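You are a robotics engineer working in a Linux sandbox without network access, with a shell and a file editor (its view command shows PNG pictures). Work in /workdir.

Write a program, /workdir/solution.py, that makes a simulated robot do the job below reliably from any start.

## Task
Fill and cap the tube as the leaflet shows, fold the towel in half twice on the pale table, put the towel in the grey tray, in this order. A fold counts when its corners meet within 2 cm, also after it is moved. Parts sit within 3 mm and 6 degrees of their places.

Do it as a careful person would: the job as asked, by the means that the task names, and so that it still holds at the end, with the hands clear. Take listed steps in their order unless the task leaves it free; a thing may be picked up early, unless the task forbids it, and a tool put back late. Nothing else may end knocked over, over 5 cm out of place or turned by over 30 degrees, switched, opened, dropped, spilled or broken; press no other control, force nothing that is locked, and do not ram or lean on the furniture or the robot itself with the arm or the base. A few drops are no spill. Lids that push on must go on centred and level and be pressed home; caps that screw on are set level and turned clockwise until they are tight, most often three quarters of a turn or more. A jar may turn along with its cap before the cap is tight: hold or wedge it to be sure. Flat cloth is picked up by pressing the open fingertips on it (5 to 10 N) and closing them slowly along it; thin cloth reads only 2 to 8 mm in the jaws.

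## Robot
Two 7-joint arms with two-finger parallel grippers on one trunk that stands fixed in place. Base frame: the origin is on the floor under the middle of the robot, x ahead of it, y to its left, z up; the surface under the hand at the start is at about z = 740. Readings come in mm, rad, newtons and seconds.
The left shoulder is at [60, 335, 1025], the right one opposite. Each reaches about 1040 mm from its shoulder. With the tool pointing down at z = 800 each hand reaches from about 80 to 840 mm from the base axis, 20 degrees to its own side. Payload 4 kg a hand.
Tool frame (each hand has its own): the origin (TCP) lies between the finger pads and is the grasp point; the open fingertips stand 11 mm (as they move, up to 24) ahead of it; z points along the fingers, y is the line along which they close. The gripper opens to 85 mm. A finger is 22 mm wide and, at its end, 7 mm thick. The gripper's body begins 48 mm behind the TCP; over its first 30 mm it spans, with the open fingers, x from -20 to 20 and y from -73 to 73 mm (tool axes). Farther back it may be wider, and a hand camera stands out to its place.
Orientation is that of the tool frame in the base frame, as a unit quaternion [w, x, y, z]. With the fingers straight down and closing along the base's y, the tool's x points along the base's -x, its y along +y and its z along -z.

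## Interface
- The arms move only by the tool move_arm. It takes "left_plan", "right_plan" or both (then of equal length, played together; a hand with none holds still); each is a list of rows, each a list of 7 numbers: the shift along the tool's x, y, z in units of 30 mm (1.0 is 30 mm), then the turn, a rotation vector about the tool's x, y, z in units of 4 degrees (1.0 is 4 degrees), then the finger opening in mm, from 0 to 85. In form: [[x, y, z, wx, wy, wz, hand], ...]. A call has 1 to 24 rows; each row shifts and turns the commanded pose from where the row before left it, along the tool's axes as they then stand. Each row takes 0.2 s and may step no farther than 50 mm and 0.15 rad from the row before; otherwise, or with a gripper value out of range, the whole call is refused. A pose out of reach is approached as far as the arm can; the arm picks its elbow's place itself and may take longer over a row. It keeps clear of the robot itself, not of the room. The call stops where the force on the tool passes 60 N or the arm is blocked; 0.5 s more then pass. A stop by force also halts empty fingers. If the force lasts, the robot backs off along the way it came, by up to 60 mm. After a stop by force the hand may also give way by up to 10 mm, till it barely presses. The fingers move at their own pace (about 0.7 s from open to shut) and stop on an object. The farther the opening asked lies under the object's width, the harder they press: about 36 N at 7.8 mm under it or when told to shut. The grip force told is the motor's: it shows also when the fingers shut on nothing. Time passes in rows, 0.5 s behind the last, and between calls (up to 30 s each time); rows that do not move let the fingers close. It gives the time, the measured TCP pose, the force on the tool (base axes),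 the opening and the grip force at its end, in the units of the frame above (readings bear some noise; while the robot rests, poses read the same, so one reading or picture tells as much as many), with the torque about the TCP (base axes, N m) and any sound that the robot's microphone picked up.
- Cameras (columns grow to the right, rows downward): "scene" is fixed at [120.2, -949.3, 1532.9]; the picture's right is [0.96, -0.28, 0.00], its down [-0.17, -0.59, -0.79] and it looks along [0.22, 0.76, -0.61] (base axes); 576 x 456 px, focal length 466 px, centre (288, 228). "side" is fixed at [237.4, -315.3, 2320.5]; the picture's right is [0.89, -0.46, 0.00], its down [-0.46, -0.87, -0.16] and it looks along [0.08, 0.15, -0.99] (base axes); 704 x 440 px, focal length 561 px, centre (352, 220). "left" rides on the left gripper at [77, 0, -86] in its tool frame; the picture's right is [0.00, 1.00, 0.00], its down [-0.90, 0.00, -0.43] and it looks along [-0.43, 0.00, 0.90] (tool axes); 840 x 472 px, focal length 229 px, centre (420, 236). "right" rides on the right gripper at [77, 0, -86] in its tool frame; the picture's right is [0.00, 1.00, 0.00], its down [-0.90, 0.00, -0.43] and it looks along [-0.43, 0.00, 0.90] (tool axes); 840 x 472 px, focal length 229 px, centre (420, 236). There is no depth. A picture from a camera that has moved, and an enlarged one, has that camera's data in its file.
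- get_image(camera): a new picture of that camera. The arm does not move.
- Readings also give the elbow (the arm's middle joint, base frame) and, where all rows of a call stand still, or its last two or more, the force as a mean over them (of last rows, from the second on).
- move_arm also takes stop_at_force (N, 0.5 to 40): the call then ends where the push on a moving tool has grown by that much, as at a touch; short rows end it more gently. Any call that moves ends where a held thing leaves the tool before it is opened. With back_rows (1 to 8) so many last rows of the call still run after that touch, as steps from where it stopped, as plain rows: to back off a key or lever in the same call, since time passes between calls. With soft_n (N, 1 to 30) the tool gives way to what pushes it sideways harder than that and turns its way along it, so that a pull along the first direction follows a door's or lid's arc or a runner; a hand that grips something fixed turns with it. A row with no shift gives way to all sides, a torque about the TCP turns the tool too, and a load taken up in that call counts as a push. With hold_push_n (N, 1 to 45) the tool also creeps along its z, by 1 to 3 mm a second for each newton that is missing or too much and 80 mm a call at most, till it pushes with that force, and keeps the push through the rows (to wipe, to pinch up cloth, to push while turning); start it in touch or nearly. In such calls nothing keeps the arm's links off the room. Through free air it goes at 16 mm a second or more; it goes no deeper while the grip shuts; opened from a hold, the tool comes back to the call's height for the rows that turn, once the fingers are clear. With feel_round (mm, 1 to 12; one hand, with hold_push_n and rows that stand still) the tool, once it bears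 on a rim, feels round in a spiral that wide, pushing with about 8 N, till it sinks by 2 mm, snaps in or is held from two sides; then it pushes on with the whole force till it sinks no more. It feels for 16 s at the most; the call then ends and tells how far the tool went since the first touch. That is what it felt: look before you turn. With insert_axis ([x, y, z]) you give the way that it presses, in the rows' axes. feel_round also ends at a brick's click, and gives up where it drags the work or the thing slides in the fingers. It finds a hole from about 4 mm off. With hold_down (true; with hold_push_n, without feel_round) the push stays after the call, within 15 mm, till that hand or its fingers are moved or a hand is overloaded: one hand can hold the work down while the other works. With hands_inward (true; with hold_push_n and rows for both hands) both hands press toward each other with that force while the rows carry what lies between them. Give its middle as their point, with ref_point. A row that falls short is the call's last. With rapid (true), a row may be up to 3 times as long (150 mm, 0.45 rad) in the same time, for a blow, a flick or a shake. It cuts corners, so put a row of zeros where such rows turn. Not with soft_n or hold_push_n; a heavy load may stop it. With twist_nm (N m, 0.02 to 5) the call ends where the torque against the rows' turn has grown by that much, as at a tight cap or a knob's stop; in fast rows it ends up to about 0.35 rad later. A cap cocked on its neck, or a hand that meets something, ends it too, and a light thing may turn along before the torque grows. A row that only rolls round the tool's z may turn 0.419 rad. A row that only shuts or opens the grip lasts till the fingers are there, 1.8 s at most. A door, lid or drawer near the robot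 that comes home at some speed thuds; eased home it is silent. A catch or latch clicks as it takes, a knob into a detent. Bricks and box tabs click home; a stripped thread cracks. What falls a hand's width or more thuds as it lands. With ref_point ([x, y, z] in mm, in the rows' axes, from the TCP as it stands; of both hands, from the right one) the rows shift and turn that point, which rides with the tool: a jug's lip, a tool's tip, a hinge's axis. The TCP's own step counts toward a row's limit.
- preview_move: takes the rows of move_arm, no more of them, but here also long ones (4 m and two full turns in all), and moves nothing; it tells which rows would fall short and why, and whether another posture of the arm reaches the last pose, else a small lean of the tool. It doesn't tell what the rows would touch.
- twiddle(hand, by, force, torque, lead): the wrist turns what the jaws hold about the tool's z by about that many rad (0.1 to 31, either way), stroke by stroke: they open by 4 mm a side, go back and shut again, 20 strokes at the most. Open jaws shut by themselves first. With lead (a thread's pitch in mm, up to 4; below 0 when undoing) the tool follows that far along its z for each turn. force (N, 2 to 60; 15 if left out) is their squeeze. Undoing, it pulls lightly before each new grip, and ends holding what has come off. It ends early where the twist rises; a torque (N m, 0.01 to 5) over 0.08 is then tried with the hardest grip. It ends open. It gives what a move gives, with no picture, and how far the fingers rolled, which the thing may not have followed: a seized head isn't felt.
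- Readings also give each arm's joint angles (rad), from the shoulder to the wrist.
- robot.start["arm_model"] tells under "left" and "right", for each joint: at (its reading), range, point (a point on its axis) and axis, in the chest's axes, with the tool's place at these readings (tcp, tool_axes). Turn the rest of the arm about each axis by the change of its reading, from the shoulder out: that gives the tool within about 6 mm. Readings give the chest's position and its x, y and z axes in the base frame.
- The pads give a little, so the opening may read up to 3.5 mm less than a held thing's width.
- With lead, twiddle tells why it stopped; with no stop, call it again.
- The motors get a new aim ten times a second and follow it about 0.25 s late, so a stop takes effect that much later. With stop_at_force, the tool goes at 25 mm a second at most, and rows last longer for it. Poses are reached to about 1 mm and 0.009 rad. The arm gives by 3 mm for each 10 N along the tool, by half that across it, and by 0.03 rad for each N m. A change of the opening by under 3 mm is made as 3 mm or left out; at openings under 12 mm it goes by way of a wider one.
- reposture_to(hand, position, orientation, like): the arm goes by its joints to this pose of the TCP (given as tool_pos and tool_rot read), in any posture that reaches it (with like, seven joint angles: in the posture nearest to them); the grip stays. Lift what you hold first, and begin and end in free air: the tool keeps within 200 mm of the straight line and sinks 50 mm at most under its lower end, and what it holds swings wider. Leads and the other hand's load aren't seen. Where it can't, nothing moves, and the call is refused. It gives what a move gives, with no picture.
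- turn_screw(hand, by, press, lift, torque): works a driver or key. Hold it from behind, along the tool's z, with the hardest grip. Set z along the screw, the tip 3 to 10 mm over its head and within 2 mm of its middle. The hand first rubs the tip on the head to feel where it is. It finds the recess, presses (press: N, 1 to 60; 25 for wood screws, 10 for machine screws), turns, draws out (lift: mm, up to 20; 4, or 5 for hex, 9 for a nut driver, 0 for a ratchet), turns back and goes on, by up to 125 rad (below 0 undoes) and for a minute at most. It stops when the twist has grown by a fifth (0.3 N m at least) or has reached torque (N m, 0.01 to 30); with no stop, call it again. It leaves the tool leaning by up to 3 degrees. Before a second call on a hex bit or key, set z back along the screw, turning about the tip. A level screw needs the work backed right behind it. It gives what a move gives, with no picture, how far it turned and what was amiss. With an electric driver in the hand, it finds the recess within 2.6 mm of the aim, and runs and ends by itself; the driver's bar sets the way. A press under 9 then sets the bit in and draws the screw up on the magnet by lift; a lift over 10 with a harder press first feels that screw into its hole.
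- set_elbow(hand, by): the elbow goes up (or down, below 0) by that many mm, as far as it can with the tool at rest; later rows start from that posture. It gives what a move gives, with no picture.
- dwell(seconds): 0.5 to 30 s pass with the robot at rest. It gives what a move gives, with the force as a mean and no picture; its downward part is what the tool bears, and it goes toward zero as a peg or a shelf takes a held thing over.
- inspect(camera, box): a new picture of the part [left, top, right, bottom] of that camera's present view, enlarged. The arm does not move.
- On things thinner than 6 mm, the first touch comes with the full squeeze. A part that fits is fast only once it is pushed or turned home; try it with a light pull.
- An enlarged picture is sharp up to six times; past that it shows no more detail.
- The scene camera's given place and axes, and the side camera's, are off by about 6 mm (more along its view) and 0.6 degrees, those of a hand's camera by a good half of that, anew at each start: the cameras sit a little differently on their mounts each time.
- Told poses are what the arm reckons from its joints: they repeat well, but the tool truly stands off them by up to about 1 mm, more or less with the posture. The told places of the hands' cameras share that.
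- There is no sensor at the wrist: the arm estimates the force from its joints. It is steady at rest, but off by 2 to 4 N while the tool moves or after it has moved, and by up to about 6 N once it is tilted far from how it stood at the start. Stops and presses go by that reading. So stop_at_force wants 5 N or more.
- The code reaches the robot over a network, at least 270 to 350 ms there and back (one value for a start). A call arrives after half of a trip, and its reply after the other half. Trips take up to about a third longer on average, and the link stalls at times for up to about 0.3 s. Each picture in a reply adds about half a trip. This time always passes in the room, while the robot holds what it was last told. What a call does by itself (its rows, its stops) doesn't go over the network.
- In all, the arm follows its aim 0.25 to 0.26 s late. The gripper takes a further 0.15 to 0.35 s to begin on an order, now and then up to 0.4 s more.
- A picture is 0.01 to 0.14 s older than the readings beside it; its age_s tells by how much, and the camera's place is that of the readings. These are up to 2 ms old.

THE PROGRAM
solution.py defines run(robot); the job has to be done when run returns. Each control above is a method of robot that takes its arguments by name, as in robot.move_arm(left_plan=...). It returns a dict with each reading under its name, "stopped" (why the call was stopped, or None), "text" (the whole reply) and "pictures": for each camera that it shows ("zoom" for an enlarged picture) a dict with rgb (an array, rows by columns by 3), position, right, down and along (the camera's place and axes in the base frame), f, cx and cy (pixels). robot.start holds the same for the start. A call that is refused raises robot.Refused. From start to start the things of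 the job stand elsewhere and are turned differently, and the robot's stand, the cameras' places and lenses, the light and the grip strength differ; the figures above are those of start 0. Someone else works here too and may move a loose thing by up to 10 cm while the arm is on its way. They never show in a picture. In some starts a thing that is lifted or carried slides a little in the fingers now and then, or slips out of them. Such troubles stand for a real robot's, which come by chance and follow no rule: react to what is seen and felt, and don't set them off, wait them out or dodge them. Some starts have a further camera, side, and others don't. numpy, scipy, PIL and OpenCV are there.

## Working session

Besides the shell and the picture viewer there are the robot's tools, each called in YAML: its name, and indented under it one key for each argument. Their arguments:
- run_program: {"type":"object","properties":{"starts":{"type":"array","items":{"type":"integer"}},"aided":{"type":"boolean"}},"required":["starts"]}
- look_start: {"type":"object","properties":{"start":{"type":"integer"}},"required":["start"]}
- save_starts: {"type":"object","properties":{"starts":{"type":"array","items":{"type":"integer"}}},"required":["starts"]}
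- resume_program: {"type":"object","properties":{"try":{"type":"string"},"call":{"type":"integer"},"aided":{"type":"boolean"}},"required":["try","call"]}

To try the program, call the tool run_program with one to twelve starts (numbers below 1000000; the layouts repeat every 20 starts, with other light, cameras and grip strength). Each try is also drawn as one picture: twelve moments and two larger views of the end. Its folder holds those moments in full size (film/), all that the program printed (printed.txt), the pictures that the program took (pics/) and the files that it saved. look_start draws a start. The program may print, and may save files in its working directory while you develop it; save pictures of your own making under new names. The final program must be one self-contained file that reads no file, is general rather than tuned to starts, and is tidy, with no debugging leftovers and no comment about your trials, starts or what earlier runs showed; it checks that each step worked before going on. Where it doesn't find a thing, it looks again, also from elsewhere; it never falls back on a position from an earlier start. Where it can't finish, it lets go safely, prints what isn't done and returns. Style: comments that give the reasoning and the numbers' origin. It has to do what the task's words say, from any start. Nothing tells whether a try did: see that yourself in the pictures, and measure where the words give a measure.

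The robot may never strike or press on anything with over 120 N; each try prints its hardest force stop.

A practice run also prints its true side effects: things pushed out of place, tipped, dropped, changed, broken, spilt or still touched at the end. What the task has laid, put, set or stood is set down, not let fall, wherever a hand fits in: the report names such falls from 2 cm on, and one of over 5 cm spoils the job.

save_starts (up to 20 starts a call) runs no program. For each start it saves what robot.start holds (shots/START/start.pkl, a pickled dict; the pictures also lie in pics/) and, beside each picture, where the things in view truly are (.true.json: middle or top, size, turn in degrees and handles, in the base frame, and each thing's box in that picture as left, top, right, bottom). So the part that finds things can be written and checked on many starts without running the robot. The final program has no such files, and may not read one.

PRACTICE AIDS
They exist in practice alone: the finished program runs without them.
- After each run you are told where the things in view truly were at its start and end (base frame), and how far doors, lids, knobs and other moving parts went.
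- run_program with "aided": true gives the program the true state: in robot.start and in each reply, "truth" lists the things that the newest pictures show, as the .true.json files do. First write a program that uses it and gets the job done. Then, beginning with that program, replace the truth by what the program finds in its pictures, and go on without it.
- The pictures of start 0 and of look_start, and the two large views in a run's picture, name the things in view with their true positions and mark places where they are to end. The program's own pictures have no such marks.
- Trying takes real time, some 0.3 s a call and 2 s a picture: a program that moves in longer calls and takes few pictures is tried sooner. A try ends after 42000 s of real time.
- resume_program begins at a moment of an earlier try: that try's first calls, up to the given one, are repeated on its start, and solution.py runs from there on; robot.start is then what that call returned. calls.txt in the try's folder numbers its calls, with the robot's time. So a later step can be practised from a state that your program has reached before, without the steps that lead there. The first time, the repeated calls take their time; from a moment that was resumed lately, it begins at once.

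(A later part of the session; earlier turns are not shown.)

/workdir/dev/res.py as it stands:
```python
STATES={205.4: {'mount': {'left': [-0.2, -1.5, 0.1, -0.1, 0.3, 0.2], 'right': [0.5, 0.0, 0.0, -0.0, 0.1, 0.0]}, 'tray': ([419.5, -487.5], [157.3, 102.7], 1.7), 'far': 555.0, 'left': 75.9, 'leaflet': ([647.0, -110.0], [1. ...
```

View /tmp/a.png

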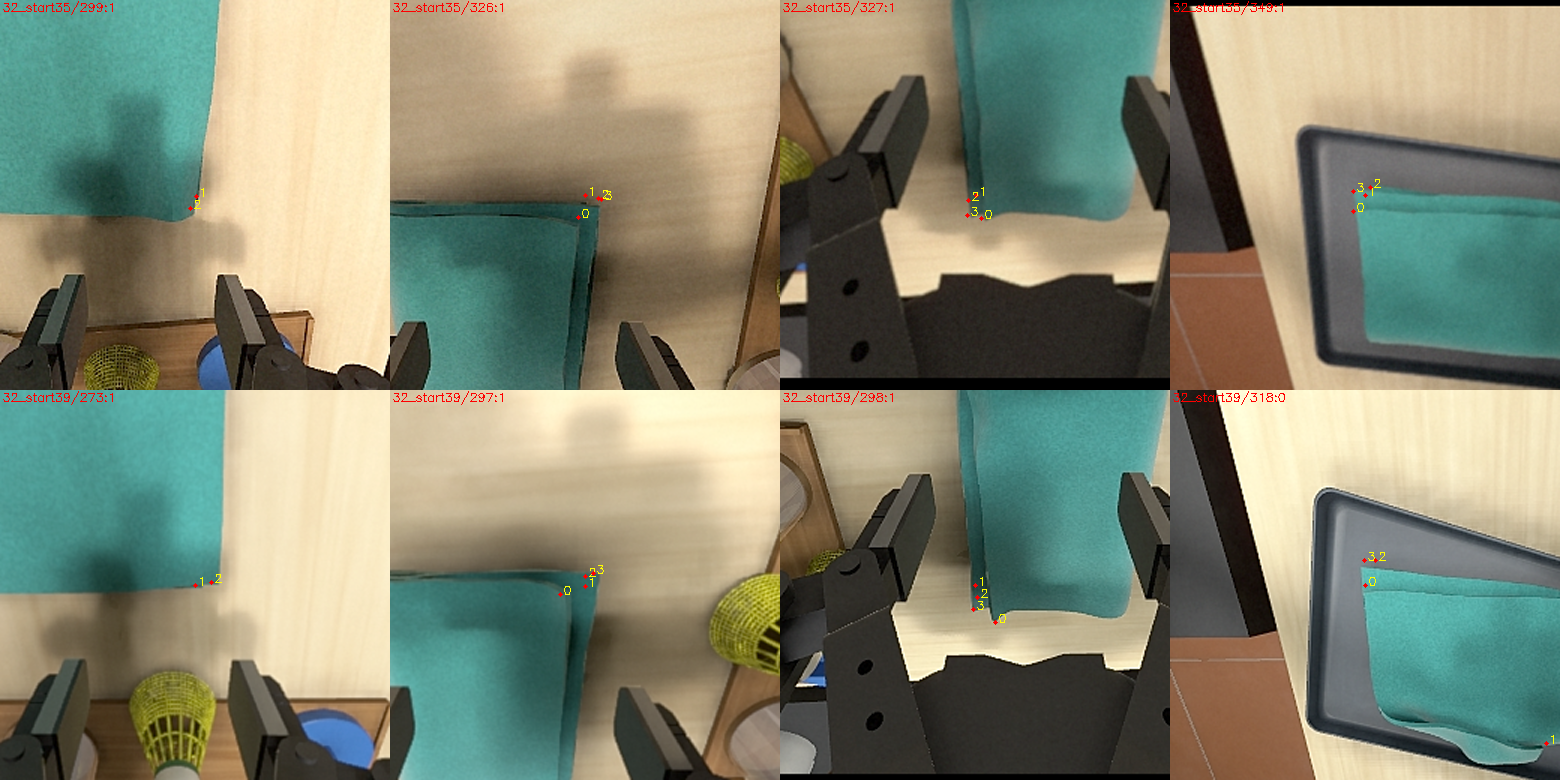

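```bash
cd /workdir; wc -l src/* dev/*.py | tail -60
```

```text
   104 src/a_geom.py
   165 src/b_view.py
   225 src/c_parts.py
   130 src/d_arms.py
   492 src/e_tube.py
   123 src/f_cloth.py
   488 src/g_towel.py
    66 src/zdev.py
   104 dev/base.py
    59 dev/base0.py
    11 dev/calls.py
     9 dev/cc.py
    70 dev/cloth0.py
    12 dev/crop.py
    33 dev/e2.py
    35 dev/e3.py
    44 dev/e4.py
   324 dev/g_towel_017.py
   440 dev/g_towel_v031.py
     6 dev/jr.py
    22 dev/kin.py
    14 dev/lanes.py
    28 dev/mkres.py
    15 dev/mont.py
    27 dev/pv.py
    14 dev/q1.py
    22 dev/q10.py
     3 dev/q11.py
    12 dev/q12.py
     9 dev/q13.py
    13 dev/q14.py
    14 dev/q15.py
    16 dev/q2.py
    21 dev/q3.py
    13 dev/q4.py
    43 dev/q5.py
    13 dev/q6.py
    15 dev/q7.py
    10 dev/q8.py
    18 dev/q9.py
     1 dev/res.py
     6 dev/showlog.py
    11 dev/t0.py
    44 dev/t1.py
    17 dev/tails17.py
    11 dev/tv.py
    16 dev/vis.py
    31 dev/x14.py
     8 dev/x15.py
    10 dev/x18.py
    10 dev/x19.py
     9 dev/x20.py
    26 dev/x21.py
    29 dev/x22.py
     7 dev/x32.py
    61 dev/xbase.py
  3579 total
```

```bash
cd /workdir; cat src/a_geom.py src/b_view.py src/d_arms.py
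```

```text
"""Fills and caps the shuttle tube, folds the towel twice and lays it in the tray.

Lengths are in mm and angles in degrees, in the base frame unless said otherwise.
"""
from functools import cached_property

import cv2
import numpy as np
from scipy import ndimage
from scipy.optimize import least_squares
from scipy.spatial.transform import Rotation

HANDS = ("left", "right")
UP = np.array([0.0, 0.0, 1.0])
DOWN = np.diag([-1.0, 1.0, -1.0])  # tool axes with the fingers down, closing along y
TABLE = 740.0


class Failed(Exception):
    """A step that could not be done, even when tried again."""


class Dropped(Exception):
    """What a hand carried has left it."""


# ---------------------------------------------------------------- geometry

def length(v):
    return float(np.linalg.norm(v))


def unit(v):
    return np.asarray(v, float) / max(length(v), 1e-9)


def heading(v):
    return float(np.degrees(np.arctan2(v[1], v[0])))


def toward(angle):
    return np.array([np.cos(np.radians(angle)), np.sin(np.radians(angle))])


def at(xy, z):
    return np.array([xy[0], xy[1], z], float)


def turn(vector):
    """The matrix of a rotation vector given in degrees."""
    return Rotation.from_rotvec(np.radians(vector)).as_matrix()


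def angle_between(a, b):
    return float(np.degrees(np.arccos(np.clip(unit(a) @ unit(b), -1, 1))))


def swing(a, b):
    """The least rotation that takes direction a to direction b."""
    return turn(unit(np.cross(a, b)) * angle_between(a, b))


class Pose:
    """A tool pose. yaw turns the down-pointing hand about the vertical and is not wrapped,
    as the wrist has end stops. lean is level, and tells where the fingers point and how far."""

    def __init__(self, p, yaw, lean=(0, 0)):
        self.p, self.yaw, self.lean = np.array(p, float), float(yaw), np.array(lean, float)

    @classmethod
    def of(cls, p, axes, near_yaw):
        lean = unit(axes[:2, 2]) * angle_between(axes[:, 2], -UP)
        yaw = heading(-(swing(axes[:, 2], -UP) @ axes)[:, 0])
        return cls(p, yaw + 360 * round((near_yaw - yaw) / 360), lean)

    @cached_property
    def axes(self):
        return turn([self.lean[1], -self.lean[0], 0]) @ turn([0, 0, self.yaw]) @ DOWN

    def but(self, p=None, z=None, by=(0, 0, 0), yaw=None, lean=None):
        q = self.p.copy()
        if p is not None:
            q[:len(p)] = p
        if z is not None:
            q[2] = z
        q[:len(by)] += by
        return Pose(q, self.yaw if yaw is None else yaw, self.lean if lean is None else lean)

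    def mix(self, other, t):
        return Pose(self.p + t * (other.p - self.p), self.yaw + t * (other.yaw - self.yaw),
                    self.lean + t * (other.lean - self.lean))

    def to_base(self, points):
        return self.p + np.asarray(points) @ self.axes.T

    def to_tool(self, points):
        return (np.asarray(points) - self.p) @ self.axes


def finger_reach(opening):
    """How far the fingertips stand ahead of the TCP. They swing on 57 mm links, from the
    stated 11 mm when open to 24 mm when shut."""
    return 24 - 57 * (0.9956 - np.sqrt(1 - (opening / 114 - 0.094) ** 2))


# ---------------------------------------------------------------- pictures

class View:
    """A picture with its camera. mount corrects the camera's told place (three shifts and
    three turns in its own axes)."""

    def __init__(self, picture, mount=np.zeros(6)):
        self.picture = picture
        self.rgb = np.asarray(picture["rgb"])
        self.f, self.centre = picture["f"], np.array([picture["cx"], picture["cy"]], float)
        self.remount(mount)

    def remount(self, mount):
        told = np.array([self.picture[k] for k in ("right", "down", "along")], float).T
        self.eye = np.array(self.picture["position"], float) + told @ mount[:3]
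        self.axes = told @ turn(mount[3:])

    # Ratios of colours hardly change with shade or exposure. The added 8 grey levels keep
    # the grain of dark pixels out of them.
    @cached_property
    def logs(self):
        return np.log(cv2.GaussianBlur(self.rgb.astype(np.float32), (0, 0), 0.8) + 8)

    @cached_property
    def blue(self):
        """High on the cap, and higher on corks and clear plastic than on any wood."""
        return self.logs[..., 2] - self.logs[..., 0]

    @cached_property
    def yellow(self):
        """High on the shuttles' skirts alone."""
        red, green, blue = np.moveaxis(self.logs, -1, 0)
        return green - blue - abs(green - red)

    @cached_property
    def is_yellow(self):
        return self.yellow > np.median(self.yellow) + 0.25

    @cached_property
    def clear(self):
        """Blue, but for the skirts and their mirror images in the tube's wall."""
        skirts = cv2.dilate(np.uint8(self.yellow > np.median(self.yellow) + 0.15), np.ones((5, 5)))
        return np.where(skirts, np.float32(np.nan), self.blue)

    @cached_property
    def green(self):
        """High on the band under each cork."""
        return self.logs[..., 1] - np.maximum(self.logs[..., 0], self.logs[..., 2])

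    @cached_property
    def teal(self):
        """About 1 on the towel, and under 0.2 on wood, tray, wall and cap."""
        red, green, blue = np.moveaxis(self.logs, -1, 0)
        return np.minimum(green, blue) - red - 3 * np.maximum(0, blue - green - 0.1)

    def pixels(self, points):
        local = (np.asarray(points, float) - self.eye) @ self.axes
        return self.centre + self.f * local[..., :2] / np.maximum(local[..., 2:], 1e-3)

    def on_level(self, pixels, z):
        """Where the rays through these pixels meet the height z."""
        flat = (np.asarray(pixels, float) - self.centre) / self.f
        rays = flat @ self.axes[:, :2].T + self.axes[:, 2]
        return self.eye + rays * (z - self.eye[2]) / rays[..., 2:]

    @staticmethod
    def read(image, pixels, outside=np.nan):
        grid = np.clip(pixels - 0.5, -9, 9999).astype(np.float32)
        return cv2.remap(image, grid[..., 0], grid[..., 1], cv2.INTER_LINEAR,
                         borderValue=(outside,) * 3)

    def plan(self, image, z, low, high, outside=np.nan):
        """The image as a map of the level z, 1 mm a cell; [i, j] lies at low + (i, j)."""
        x, y = np.meshgrid(np.arange(low[0], high[0]), np.arange(low[1], high[1]), indexing="ij")
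        return self.read(image, self.pixels(np.stack([x, y, np.full(x.shape, z)], -1)), outside)


class Ring:
    """A circle that shows in one channel of a picture as a step down from its inside to its
    outside. Only the part within `arc` degrees of the direction `side` is used."""

    def __init__(self, view, channel, centre, axis, radius, side=UP, arc=180):
        self.view, self.channel = view, channel
        axis = unit(axis)
        side = side if arc < 180 else np.array([1, 0.3, 0])
        first = unit(side - (side @ axis) * axis)
        angles = np.radians(np.linspace(-arc, arc, 72))[:, None]
        self.outward = np.cos(angles) * first + np.sin(angles) * np.cross(axis, first)
        self.points = centre + radius * self.outward

    def find_edges(self, reach):
        """Finds the steepest step up to `reach` mm off each point of the ring."""
        middle = self.view.pixels(self.points)
        along = np.gradient(middle, axis=0)
        normal = along[:, ::-1] * [1, -1] / (np.linalg.norm(along, axis=1, keepdims=True) + 1e-9)
        normal *= np.sign(((self.view.pixels(self.points + self.outward) - middle) * normal).sum())
        scale = self.view.f / ((self.points - self.view.eye) @ self.view.axes[:, 2])  # px per mm
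        gap = max(0.8, 1 / scale.mean())
        offsets = np.linspace(-reach, reach, 41)
        inside, outside = (
            self.view.read(getattr(self.view, self.channel), middle[:, None]
                           + (offsets + shift)[None, :, None] * (scale[:, None] * normal)[:, None])
            for shift in (-gap, gap))
        steps = ndimage.uniform_filter1d(np.nan_to_num(inside - outside), 3, axis=0)
        best = steps.argmax(axis=1)
        strength = np.where((best > 0) & (best < 40), steps.max(axis=1), 0)
        self.usable = strength > max(0.2 * np.median(strength), 0.01)
        self.found = middle + (offsets[best] * scale)[:, None] * normal
        self.normal = normal / scale[:, None]

    def misfit(self, ring):
        """How far (mm) the edges found for this ring lie from another one."""
        return ((ring.view.pixels(ring.points) - self.found) * self.normal).sum(axis=1)[self.usable]


def ring_votes(plan, radius, faint):
    """At each cell of a map, the share of a ring around it on which the map falls outward.
    Slopes above `faint` (per mm) all count alike, so a whole weak ring beats a crisp arc."""
    gx, gy = np.nan_to_num(np.gradient(cv2.GaussianBlur(plan, (0, 0), 1.5)))
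    size = np.maximum(np.hypot(gx, gy), faint)
    x, y = np.mgrid[-50:51, -50:51]
    r = np.maximum(np.hypot(x, y), 1)
    band = abs(r - radius) < 1.5
    return -sum(cv2.filter2D(g / size, -1, (band * d / r / band.sum()).astype(np.float32))
                for g, d in ((gx, x), (gy, y)))


def line_votes(plan, radius, faint):
    """The same for a thin bright ring: the share of it that stands above the map 3 mm to
    either side. The edge of a solid thing earns nothing."""
    def shifted(image, by):
        return cv2.warpAffine(image, np.float32([[1, 0, -by[1]], [0, 1, -by[0]]]), image.shape[::-1])

    plan = cv2.GaussianBlur(np.nan_to_num(plan, nan=9), (0, 0), 0.8)
    total = 0
    for angle in np.arange(0, 180, 7.5):
        out, along = toward(angle), toward(angle + 90)
        line = (plan + shifted(plan, 2 * along) + shifted(plan, -2 * along)) / 3
        crest = np.clip((line - np.maximum(shifted(line, 3 * out), shifted(line, -3 * out)) - 0.002) / faint, 0, 1)
        crest = np.maximum(shifted(crest, out), shifted(crest, -out))  # a millimetre of leeway
        total = total + shifted(crest, radius * out) + shifted(crest, -radius * out)
    return total / 48


def fit_rings(rings_of, guess, spread, reaches=(6, 3, 2)):
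    """Fits the figures of a model, rings_of(figures), to the edges in its pictures. Each figure
    is held to its guess by its spread. Returns them and the share of the rings that was seen."""
    guess = np.array(guess, float)
    figures = guess.copy()
    for reach in reaches:
        seen = rings_of(figures)
        for ring in seen:
            ring.find_edges(reach)

        def misfit(trial):
            off = np.concatenate([a.misfit(b) for a, b in zip(seen, rings_of(trial))])
            # The logarithm lets stray edges go; neighbouring points err alike, hence the third.
            soft = np.sign(off) * np.sqrt(np.log1p((off / (0.25 * reach)) ** 2))
            return np.concatenate([soft / 3, (trial - guess) / spread])

        figures = least_squares(misfit, figures, x_scale=spread, max_nfev=15).x
    shares = [np.sum(abs(a.misfit(b)) < 0.8) / len(a.points) for a, b in zip(seen, rings_of(figures))]
    return figures, np.array(shares)


# ---------------------------------------------------------------- arms

SHOULDER = {"left": np.array([60.0, 335, 1025]), "right": np.array([60.0, -335, 1025])}
WRIST, UPPER_ARM, FOREARM = 309.0, 421.0, 314.0  # from the arm model


# The hand in its own axes, as boxes: half-open fingers, linkage, body and wrist, the camera and
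# the block opposite to it.
HAND_BOXES = np.array([[(-11, -36, -20), (11, 36, 20)], [(-20, -73, -85), (20, 73, -20)], [(-42, -42, -200), (42, 42, -85)],
                       [(-45, -45, -340), (45, 45, -200)], [(60, -22, -125), (112, 22, -82)], [(-56, -18, -115), (-28, 18, -82)]])
HAND_SHAPE = np.vstack([np.stack(np.meshgrid(*np.linspace(*box, 5).T), -1).reshape(-1, 3) for box in HAND_BOXES])


def gap_between(a, b):
    """Between the hands at two poses."""
    def from_boxes(points):
        outside = np.maximum(HAND_BOXES[:, :1] - points, points - HAND_BOXES[:, 1:])
        return np.linalg.norm(np.maximum(outside, 0), axis=-1).min()

    return min(from_boxes(a.to_tool(b.to_base(HAND_SHAPE))), from_boxes(b.to_tool(a.to_base(HAND_SHAPE))))


def strain(hand, pose):
    """0 for a pose that the arm takes with ease. It grows as the elbow nears its fold stop (at
    241 mm from shoulder to wrist) or its full stretch, as the wrist nears its stop (at 120
    degrees), and as the upper arm nears the vertical, where the shoulder's joints wind up."""
    wrist = pose.p - WRIST * pose.axes[:, 2] - SHOULDER[hand]
    span = length(wrist)
    lift = np.arccos(np.clip((UPPER_ARM ** 2 + span ** 2 - FOREARM ** 2) / (2 * UPPER_ARM * span), -1, 1))
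    upper_arm = np.arcsin(wrist[2] / span) + lift
    elbow = UPPER_ARM * at(np.cos(upper_arm) * unit(wrist[:2]), np.sin(upper_arm))
    bend = angle_between(wrist - elbow, pose.axes[:, 2])
    return (max(0, 275 - span) + max(0, span - 690) + max(0, np.degrees(upper_arm) - 85) + 3 * max(0, bend - 108)) / 10


class Arms:
    """The robot, moved by poses instead of rows."""

    def __init__(self, robot):
        self.robot, self.now = robot, robot.start
        self.yaw = {hand: 0.0 for hand in HANDS}
        self.opening = {hand: 85.0 for hand in HANDS}
        self.mount = {hand: np.zeros(6) for hand in HANDS}

    def pose(self, hand):
        w, x, y, z = self.now[hand + "_tool_rot"]
        pose = Pose.of(self.now[hand + "_tool_pos"], Rotation.from_quat([x, y, z, w]).as_matrix(), self.yaw[hand])
        self.yaw[hand] = pose.yaw
        return pose

    def width(self, hand):
        return self.now[hand + "_grip_width"]

    def look(self, camera):
        return View(self.robot.get_image(camera=camera)["pictures"][camera], self.mount.get(camera, np.zeros(6)))

    def enlarge(self, hand, view, points, margin):
        """A closer look at the part of a hand's present view that holds these points."""
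        around = np.array(points)[:, None] + margin * np.vstack([view.axes.T[:2], -view.axes.T[:2]])
        pixels = view.pixels(around.reshape(-1, 3))
        size = np.array(view.rgb.shape[1::-1])
        box = [*np.clip(pixels.min(axis=0), 0, size - 40), *np.clip(pixels.max(axis=0), 40, size)]
        return View(self.robot.inspect(camera=hand, box=[int(v) for v in box])["pictures"]["zoom"], self.mount[hand])

    def play(self, rows, **options):
        """Runs rows for one or both hands; True if none was stopped."""
        count = len(next(iter(rows.values())))
        for first in range(0, count, 24):
            plans = {hand + "_plan": plan[first:first + 24] for hand, plan in rows.items()}
            self.now = self.robot.move_arm(**plans, **options)
            for hand in rows:
                self.pose(hand)
            if self.now["stopped"] or "out of reach" in self.now["text"]:
                return False
        return True

    def move(self, ways, step=45.0, **options):
        """Takes each hand in ways through its pose or list of poses, in step with the other,
        at `step` mm a row at most. True if they got there. Nothing moves if they would meet."""
        ways = {hand: way if isinstance(way, list) else [way] for hand, way in ways.items()}
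        last = {hand: self.pose(hand) for hand in HANDS}
        least_gap = min(12, gap_between(*last.values()) - 2)
        rows = {hand: [] for hand in ways}
        for leg in range(max(map(len, ways.values()))):
            legs = {hand: (last[hand], way[min(leg, len(way) - 1)]) for hand, way in ways.items()}
            # A row may turn by 8.6 degrees.
            count = int(max(max(length(b.p - a.p) / step, np.hypot(b.yaw - a.yaw, length(b.lean - a.lean)) / 7.5)
                            for a, b in legs.values())) + 1
            for i in range(1, count + 1):
                for hand, (start, end) in legs.items():
                    a, b = last[hand], start.mix(end, i / count)
                    twist = Rotation.from_matrix(a.axes.T @ b.axes).as_rotvec(degrees=True)
                    rows[hand].append([float(v) for v in (*a.to_tool(b.p) / 30, *twist / 4, self.opening[hand])])
                    last[hand] = b
                if gap_between(*last.values()) < least_gap:
                    note('GAP', last['left'].p, last['left'].yaw, last['right'].p, last['right'].yaw)
                    return False
        done = self.play(rows, **options)
        if done:
            self.yaw.update({hand: last[hand].yaw for hand in ways})
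        return done

    def go(self, hand, way, step=45.0):
        """A move through free air, which has to succeed."""
        if not self.move({hand: way}, step):
            if "left the tool" in (self.now["stopped"] or ""):
                raise Dropped()
            raise Failed(f"the {hand} hand was stopped on its way")

    def raise_elbow(self, hand):
        """Moves leave the elbow swung out a little more each time, in the end as far as the
        wall. Right above the line from shoulder to wrist it is out of everything's way."""
        pose = self.pose(hand)
        sideways = unit(np.cross(pose.p - WRIST * pose.axes[:, 2] - SHOULDER[hand], UP))
        if abs((self.now[hand + "_elbow"] - SHOULDER[hand]) @ sideways) > 70:
            self.now = self.robot.set_elbow(hand=hand, by=200)

    def settle(self, hand, pose):
        """Goes to a pose, then takes out the millimetre or two that a long move leaves."""
        for _ in range(3):
            self.go(hand, pose, 30)
            if length(self.pose(hand).p - pose.p) < 0.6:
                break

    def fingers(self, hands, openings, **options):
        for hand in hands:
            self.opening[hand] = openings[-1]
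        return self.play({hand: [[0.0] * 6 + [float(o)] for o in openings] for hand in hands}, **options)
```

```bash
cd /workdir; cat src/f_cloth.py src/zdev.py dev/x32.py dev/build.sh
```

```text
# ---------------------------------------------------------------- the towel in pictures

WORK_LOW, WORK_HIGH = np.array([100, -760]), np.array([800, 330])  # where the towel is looked for
CLOTH = TABLE + 3  # the middle of one layer


def left_of(v):
    return np.array([-v[1], v[0]])


class Outline:
    """The towel's outline on the level z, anticlockwise, a point to each millimetre. Where the
    towel shows in pieces, it is the largest one, or the largest near a given spot."""

    def __init__(self, view, z=CLOTH, spot=None):
        # Seen at a glancing angle the cloth greys. Against wood (-0.4) it still shows then.
        plan = view.plan(view.teal, z, WORK_LOW, WORK_HIGH, 0)
        by_wood = (ndimage.maximum_filter(plan, 21) > 0.4) & (ndimage.minimum_filter(plan, 21) < -0.2)
        teal = plan > np.where(by_wood, 0.15, 0.3)
        teal = cv2.morphologyEx(np.uint8(teal), cv2.MORPH_CLOSE, np.ones((5, 5)))
        contours = cv2.findContours(teal, cv2.RETR_EXTERNAL, cv2.CHAIN_APPROX_NONE)[0]
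        if spot is not None:
            contours = [c for c in contours if cv2.pointPolygonTest(c, (spot - WORK_LOW)[::-1], True) > -50]
        points = max(contours, key=cv2.contourArea, default=np.zeros((3, 1, 2)))[:, 0, ::-1] + WORK_LOW
        self.area = cv2.contourArea(np.float32(points), True)
        if self.area < 0:
            points, self.area = points[::-1], -self.area
        points = ndimage.gaussian_filter1d(np.float64(points), 1.5, axis=0, mode="wrap")
        points = np.vstack([points, points[:1]])
        run = np.r_[0, np.cumsum(np.linalg.norm(np.diff(points, axis=0), axis=1))]
        self.points = np.column_stack([np.interp(np.arange(run[-1] + 0.01), run, c) for c in points.T])

    def angles(self, reach):
        """The inner angle at each point, between the points `reach` mm before and behind it."""
        a, b = (np.roll(self.points, shift, 0) - self.points for shift in (-reach, reach))
        return np.degrees(np.arctan2(a[:, 0] * b[:, 1] - a[:, 1] * b[:, 0], (a * b).sum(1))) % 360

    @cached_property
    def tips(self):
        sharp = (self.angles(15) + self.angles(40)) / 2
        found = np.flatnonzero((sharp == ndimage.minimum_filter1d(sharp, 41, mode="wrap")) & (sharp < 135))
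        return [Tip(np.roll(self.points, -i, 0)) for i in found]

    @cached_property
    def corners(self):
        """Of a towel that lies square: far left, near left, near right and far right."""
        axes = Box(self.points).axes
        axes = axes if abs(axes[0, 0]) > abs(axes[0, 1]) else np.array([axes[1] * np.sign(axes[1, 0]), axes[0] * np.sign(axes[0, 1])])
        return np.array([self.points[np.argmax(self.points @ (np.array(way) @ axes))] for way in ((1, 1), (-1, 1), (-1, -1), (1, -1))])

    def tip_near(self, spot, within=np.inf):
        near = [tip for tip in self.tips if length(tip.p - spot[:2]) < within]
        return min(near, key=lambda tip: length(tip.p - spot[:2]), default=None)


class Tip:
    """A point of the outline that juts out. edges are the ways in which the outline leaves it,
    the second one anticlockwise of the first, and runs tell how far it follows each of them."""

    def __init__(self, points):
        self.sides = points[:len(points) // 2], points[:len(points) // 2:-1]
        self.p, self.edges, self.runs, feet = points[0], [], [], []
        self.end = points[0]  # where the outline itself turns
        for side in self.sides:
            near = side[8:60] if len(side) > 20 else side
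            edge = np.linalg.svd(near - near.mean(axis=0))[2][0]
            self.edges.append(edge * np.sign(edge @ (near[-1] - self.p)))
            feet.append(near.mean(axis=0))
            astray = abs((side - feet[-1]) @ left_of(edge)) > 3 + 0.06 * np.arange(len(side))
            self.runs.append(int(np.argmax(np.r_[astray[8:], True])) + 8)
        self.angle = (heading(self.edges[1]) - heading(self.edges[0])) % 360
        self.inward = toward(heading(self.edges[0]) + self.angle / 2)
        # A corner that lies single and flat is square, and blur only rounds it a little.
        self.clean = 72 < self.angle < 112 and min(self.runs) > 55
        if self.clean:
            crossing = feet[0] + self.edges[0] * np.linalg.solve(np.transpose(self.edges), feet[1] - feet[0])[0]
            self.clean = length(crossing - self.p) < 9
            self.p = crossing if self.clean else self.p


TRAY_HALF, TRAY_RIM = np.array([160.0, 105.0]), TABLE + 30


def find_tray(view):
    """The dark grey rectangle of the tray's rim, or None. The robot's stand is grey too and
    may adjoin it in the picture, so a rectangle of the right size is placed first."""
    red, green, blue = np.moveaxis(view.plan(view.logs, TRAY_RIM, WORK_LOW, WORK_HIGH), -1, 0)
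    teal = view.plan(view.teal, TRAY_RIM, WORK_LOW, WORK_HIGH) > 0.3
    wood = np.nanpercentile((blue - red)[160:600, 80:800], 25)  # over the table alone
    grey = np.float32((blue - red > wood + 0.25) & (blue - red < wood + 1.0) & (green > 3.2) & ~teal)
    cells = np.mgrid[-180:181:4, -180:181:4].transpose(1, 2, 0)
    best = 0, None, None
    for angle in range(-45, 46, 3):
        out = (abs(cells @ np.transpose([toward(angle), toward(angle + 90)])) - TRAY_HALF).max(axis=-1)
        inside, around = (-30 < out) & (out < 0), (0 < out) & (out < 16)
        score = cv2.filter2D(grey[::4, ::4], -1, np.float32(inside / inside.sum() - around / around.sum()),
                             borderType=cv2.BORDER_CONSTANT)
        best = max(best, (score.max(), 4 * np.array(np.unravel_index(score.argmax(), score.shape)), angle), key=lambda b: b[0])
    if best[0] < 0.6:
        return None
    cells = np.argwhere(ndimage.binary_opening(grey, iterations=2))
    out = (abs((cells - best[1]) @ np.transpose([toward(best[2]), toward(best[2] + 90)])) - TRAY_HALF).max(axis=-1)
    return Box(cells[out < 9] + WORK_LOW)


def rising_line(view, channel, near, far, faint):
    """The straight line across the towel's place, between two values of x, beyond which a channel
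    is higher than before it. Returns a point on it and its normal, or None if there is none."""
    low, high = np.array([near - 120, -260]), np.array([far + 120, 40])
    towel = ndimage.binary_dilation(view.plan(view.teal, TABLE, low, high) > 0.2, iterations=6)
    plan = np.where(towel, np.nan, view.plan(channel, TABLE, low, high))
    x, y = np.mgrid[near - 30:far + 30, low[1]:high[1]:3]
    best = 0.55, None
    for slope in np.arange(-0.5, 0.51, 0.02):
        rows = plan[np.int32(x + slope * (y + 110)) - low[0], y - low[1]]
        before, beyond = (np.mean([np.roll(rows, side * d, 0) for d in (2, 4, 6, 9)], axis=0) for side in (1, -1))
        step = (beyond - before)[30:-30] / faint
        # The cap lets a whole faint line beat a bold stretch; the rest finds the line's middle.
        score = np.nansum(np.clip(step, -1, 1) + np.clip(step, 0, 4) / 20, axis=1) / np.maximum(np.isfinite(step).sum(axis=1), 50)
        if score.max() > best[0]:
            best = score.max(), (np.array([near + score.argmax(), -110.0]), unit([1, -slope]))
    return best[1]

# ================= dev wrapper
import pickle, traceback, time
class Rec:
    def __init__(s, robot):
        s.r=robot; s.start=robot.start; s.log=[]; s.n=0; s.last=robot.start; s.truth=robot.start.get('truth',[]); s.Refused=robot.Refused; s.f=open('log.txt','w'); s.t0=time.time()
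    def __getattr__(s,name):
        def call(**kw):
            r=getattr(s.r,name)(**kw); s.n+=1
            if 'time_s' in r: s.last=r
            s.truth=r.get('truth',s.truth)
            s.log.append((name,kw,{k:v for k,v in r.items() if k!='pictures'}))
            for cam,p in (r.get('pictures') or {}).items():
                nm='%03d_%s'%(s.n,cam if cam!='zoom' else kw['camera']+'z'); cv2.imwrite(nm+'.png',p['rgb'][...,::-1])
                pickle.dump(dict({k:v for k,v in p.items() if k!='rgb'},truth=s.truth,state={k:v for k,v in s.last.items() if k not in('pictures','truth','text')}),open(nm+'.pkl','wb'))
            extra=[l for l in r.get('text','').split('\n') if l and not l.startswith(('left_','right_','chest','time_s','left joints','right joints'))] if name in('move_arm','reposture_to','set_elbow') else []
            if extra: print('   #%d'%s.n,' / '.join(e[:170] for e in extra),file=s.f,flush=True)
            return r
        return call
def fmt(a):
    if isinstance(a,Tip): return '<%d,%d a%d r%d/%d%s>'%(*a.p.round(),a.angle,*a.runs,' C' if a.clean else '')
    if isinstance(a,Part):
        nm,h={'Shuttle':('practice shuttle',42.5),'HeldShuttle':('practice shuttle',42.5),'Tube':('clear tube',89.5),'Cap':('pull cap',13.5)}[type(a).__name__]
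        c=a.foot+h*a.axis; T=[t for t in REC.truth if t['name']==nm]; o='%s t%.1f'%(c.round(1),a.tilt)+(' seen%s'%a.shares.round(1) if hasattr(a,'shares') else '')
        if T:
            t=min(T,key=lambda t:length(c-t['centre'])); o+=' ERR %s t%d'%((c-t['centre']).round(1),t['tilt'])
        return o
    if isinstance(a,(np.ndarray,float)): return str(np.round(a,1))
    if isinstance(a,str) and 'time_s' in a: return ''
    return str(a)
def note(*a):
    try: _note(*a)
    except Exception as e: print('noteerr',repr(e),a,file=REC.f,flush=True)
def _note(*a):
    L=REC.last; o='#%d t%.0f '%(REC.n,L['time_s'])+' '.join(map(fmt,a))
    if a[0] in('inserted','end','touch','felt','hooked','drawn','levelled','push','eased','open','LOST','tube down','tube gripped'):
        T=[t for t in REC.truth if t['name']=='clear tube']
        o+=' tcp%s F%s w%s'%(L['left_tool_pos'],L['left_force'],L['left_grip_width'])
        if T:
            c=np.array(T[0]['centre']); o+=' tube%s t%d'%(c.astype(int),T[0]['tilt'])
            o+=''.join(' %s%s t%d'%(t['name'][:2],(np.array(t['centre'])-[c[0],c[1],0]).astype(int),t['tilt']) for t in REC.truth if t['name'] in(('practice shuttle','pull cap') if a[0] in('inserted','end','LOST') else ('pull cap',)) and (a[0]=='LOST' or length((t['centre']-c)[:2])<30))
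    if str(a[0])[0]=='@':
        T=[t for t in REC.truth if t['name']=='towel']
        if T: o+=' | '+' '.join('%d,%d,%d'%(c[0],c[1],c[2]-743) for c in T[0]['own_corners'])
        if T and a[0] in('@FOLD2','@TRAY'):
            c=np.array(T[0]['own_corners']); o+=' MAX %.0f'%max(length((p-q)[:2]) for p in c for q in c)
        if a[0] in('@pinched','@lifted','@down','@opened','@hanging','@SHORT'):
            o+=' | '+' '.join('%s %d,%d,%d w%.1f/%d'%(h[0],*(np.round(L[h+'_tool_pos'])-[0,0,767]),L[h+'_grip_width'],L[h+'_gripper_force']) for h in HANDS if h in [x for x in a if isinstance(x,str)] or a[0] in('@down','@hanging','@SHORT'))
    print(o,file=REC.f,flush=True)
DEV=True
def run(robot):
    global REC
    REC=Rec(robot)
    try: job(REC)
    except Exception as e:
        print('EXC',repr(e)); traceback.print_exc(file=REC.f)
    finally: pickle.dump(REC.log,open('log.pkl','wb')); REC.f.flush()
def resumed(robot):
    t=robot.start['time_s']; st=STATES[min(STATES,key=lambda k:abs(k-t))]; REC.n=st['n']
    print('STATE',st,file=REC.f); print('resumed at',t,list(STATES),file=REC.f)
    arms=Arms(robot); arms.yaw=dict(st['yaw']); arms.opening=dict(st['opening']); arms.mount={h:np.array(v) for h,v in st['mount'].items()}
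    def box(c,half,a): return Box(np.array(c)+np.array(half)*[[1,1],[1,-1],[-1,-1],[-1,1]]@np.array([toward(a),toward(a+90)]))
    class T: foot=np.array(st['tube'])
    j=TowelJob(arms,box(*st['board']),T); j.tray=box(*st['tray']); j.far,j.left=st['far'],st['left']; j.leaflet=np.array(st['leaflet'][0]),unit(st['leaflet'][1])
    note('lane',j.far,j.left)
    return j,st['stage']
def job(robot):
    global ROUNDS
    ROUNDS=1
    arms=Arms(robot)
    arms.go("right", Pose([400, -400, 1080], -10))
    tj=TubeJob(arms); tj.survey(); tj.stand_tube()
    TowelJob(arms,tj.board,tj.tube).run()
#!/bin/bash
cd /workdir; cat src/[a-g]_*.py src/zdev.py dev/res.py dev/$1.py > solution.py; python -m pyflakes solution.py 2>/dev/null | grep -v "imported but\|redefinition"; python -c "import solution"
```

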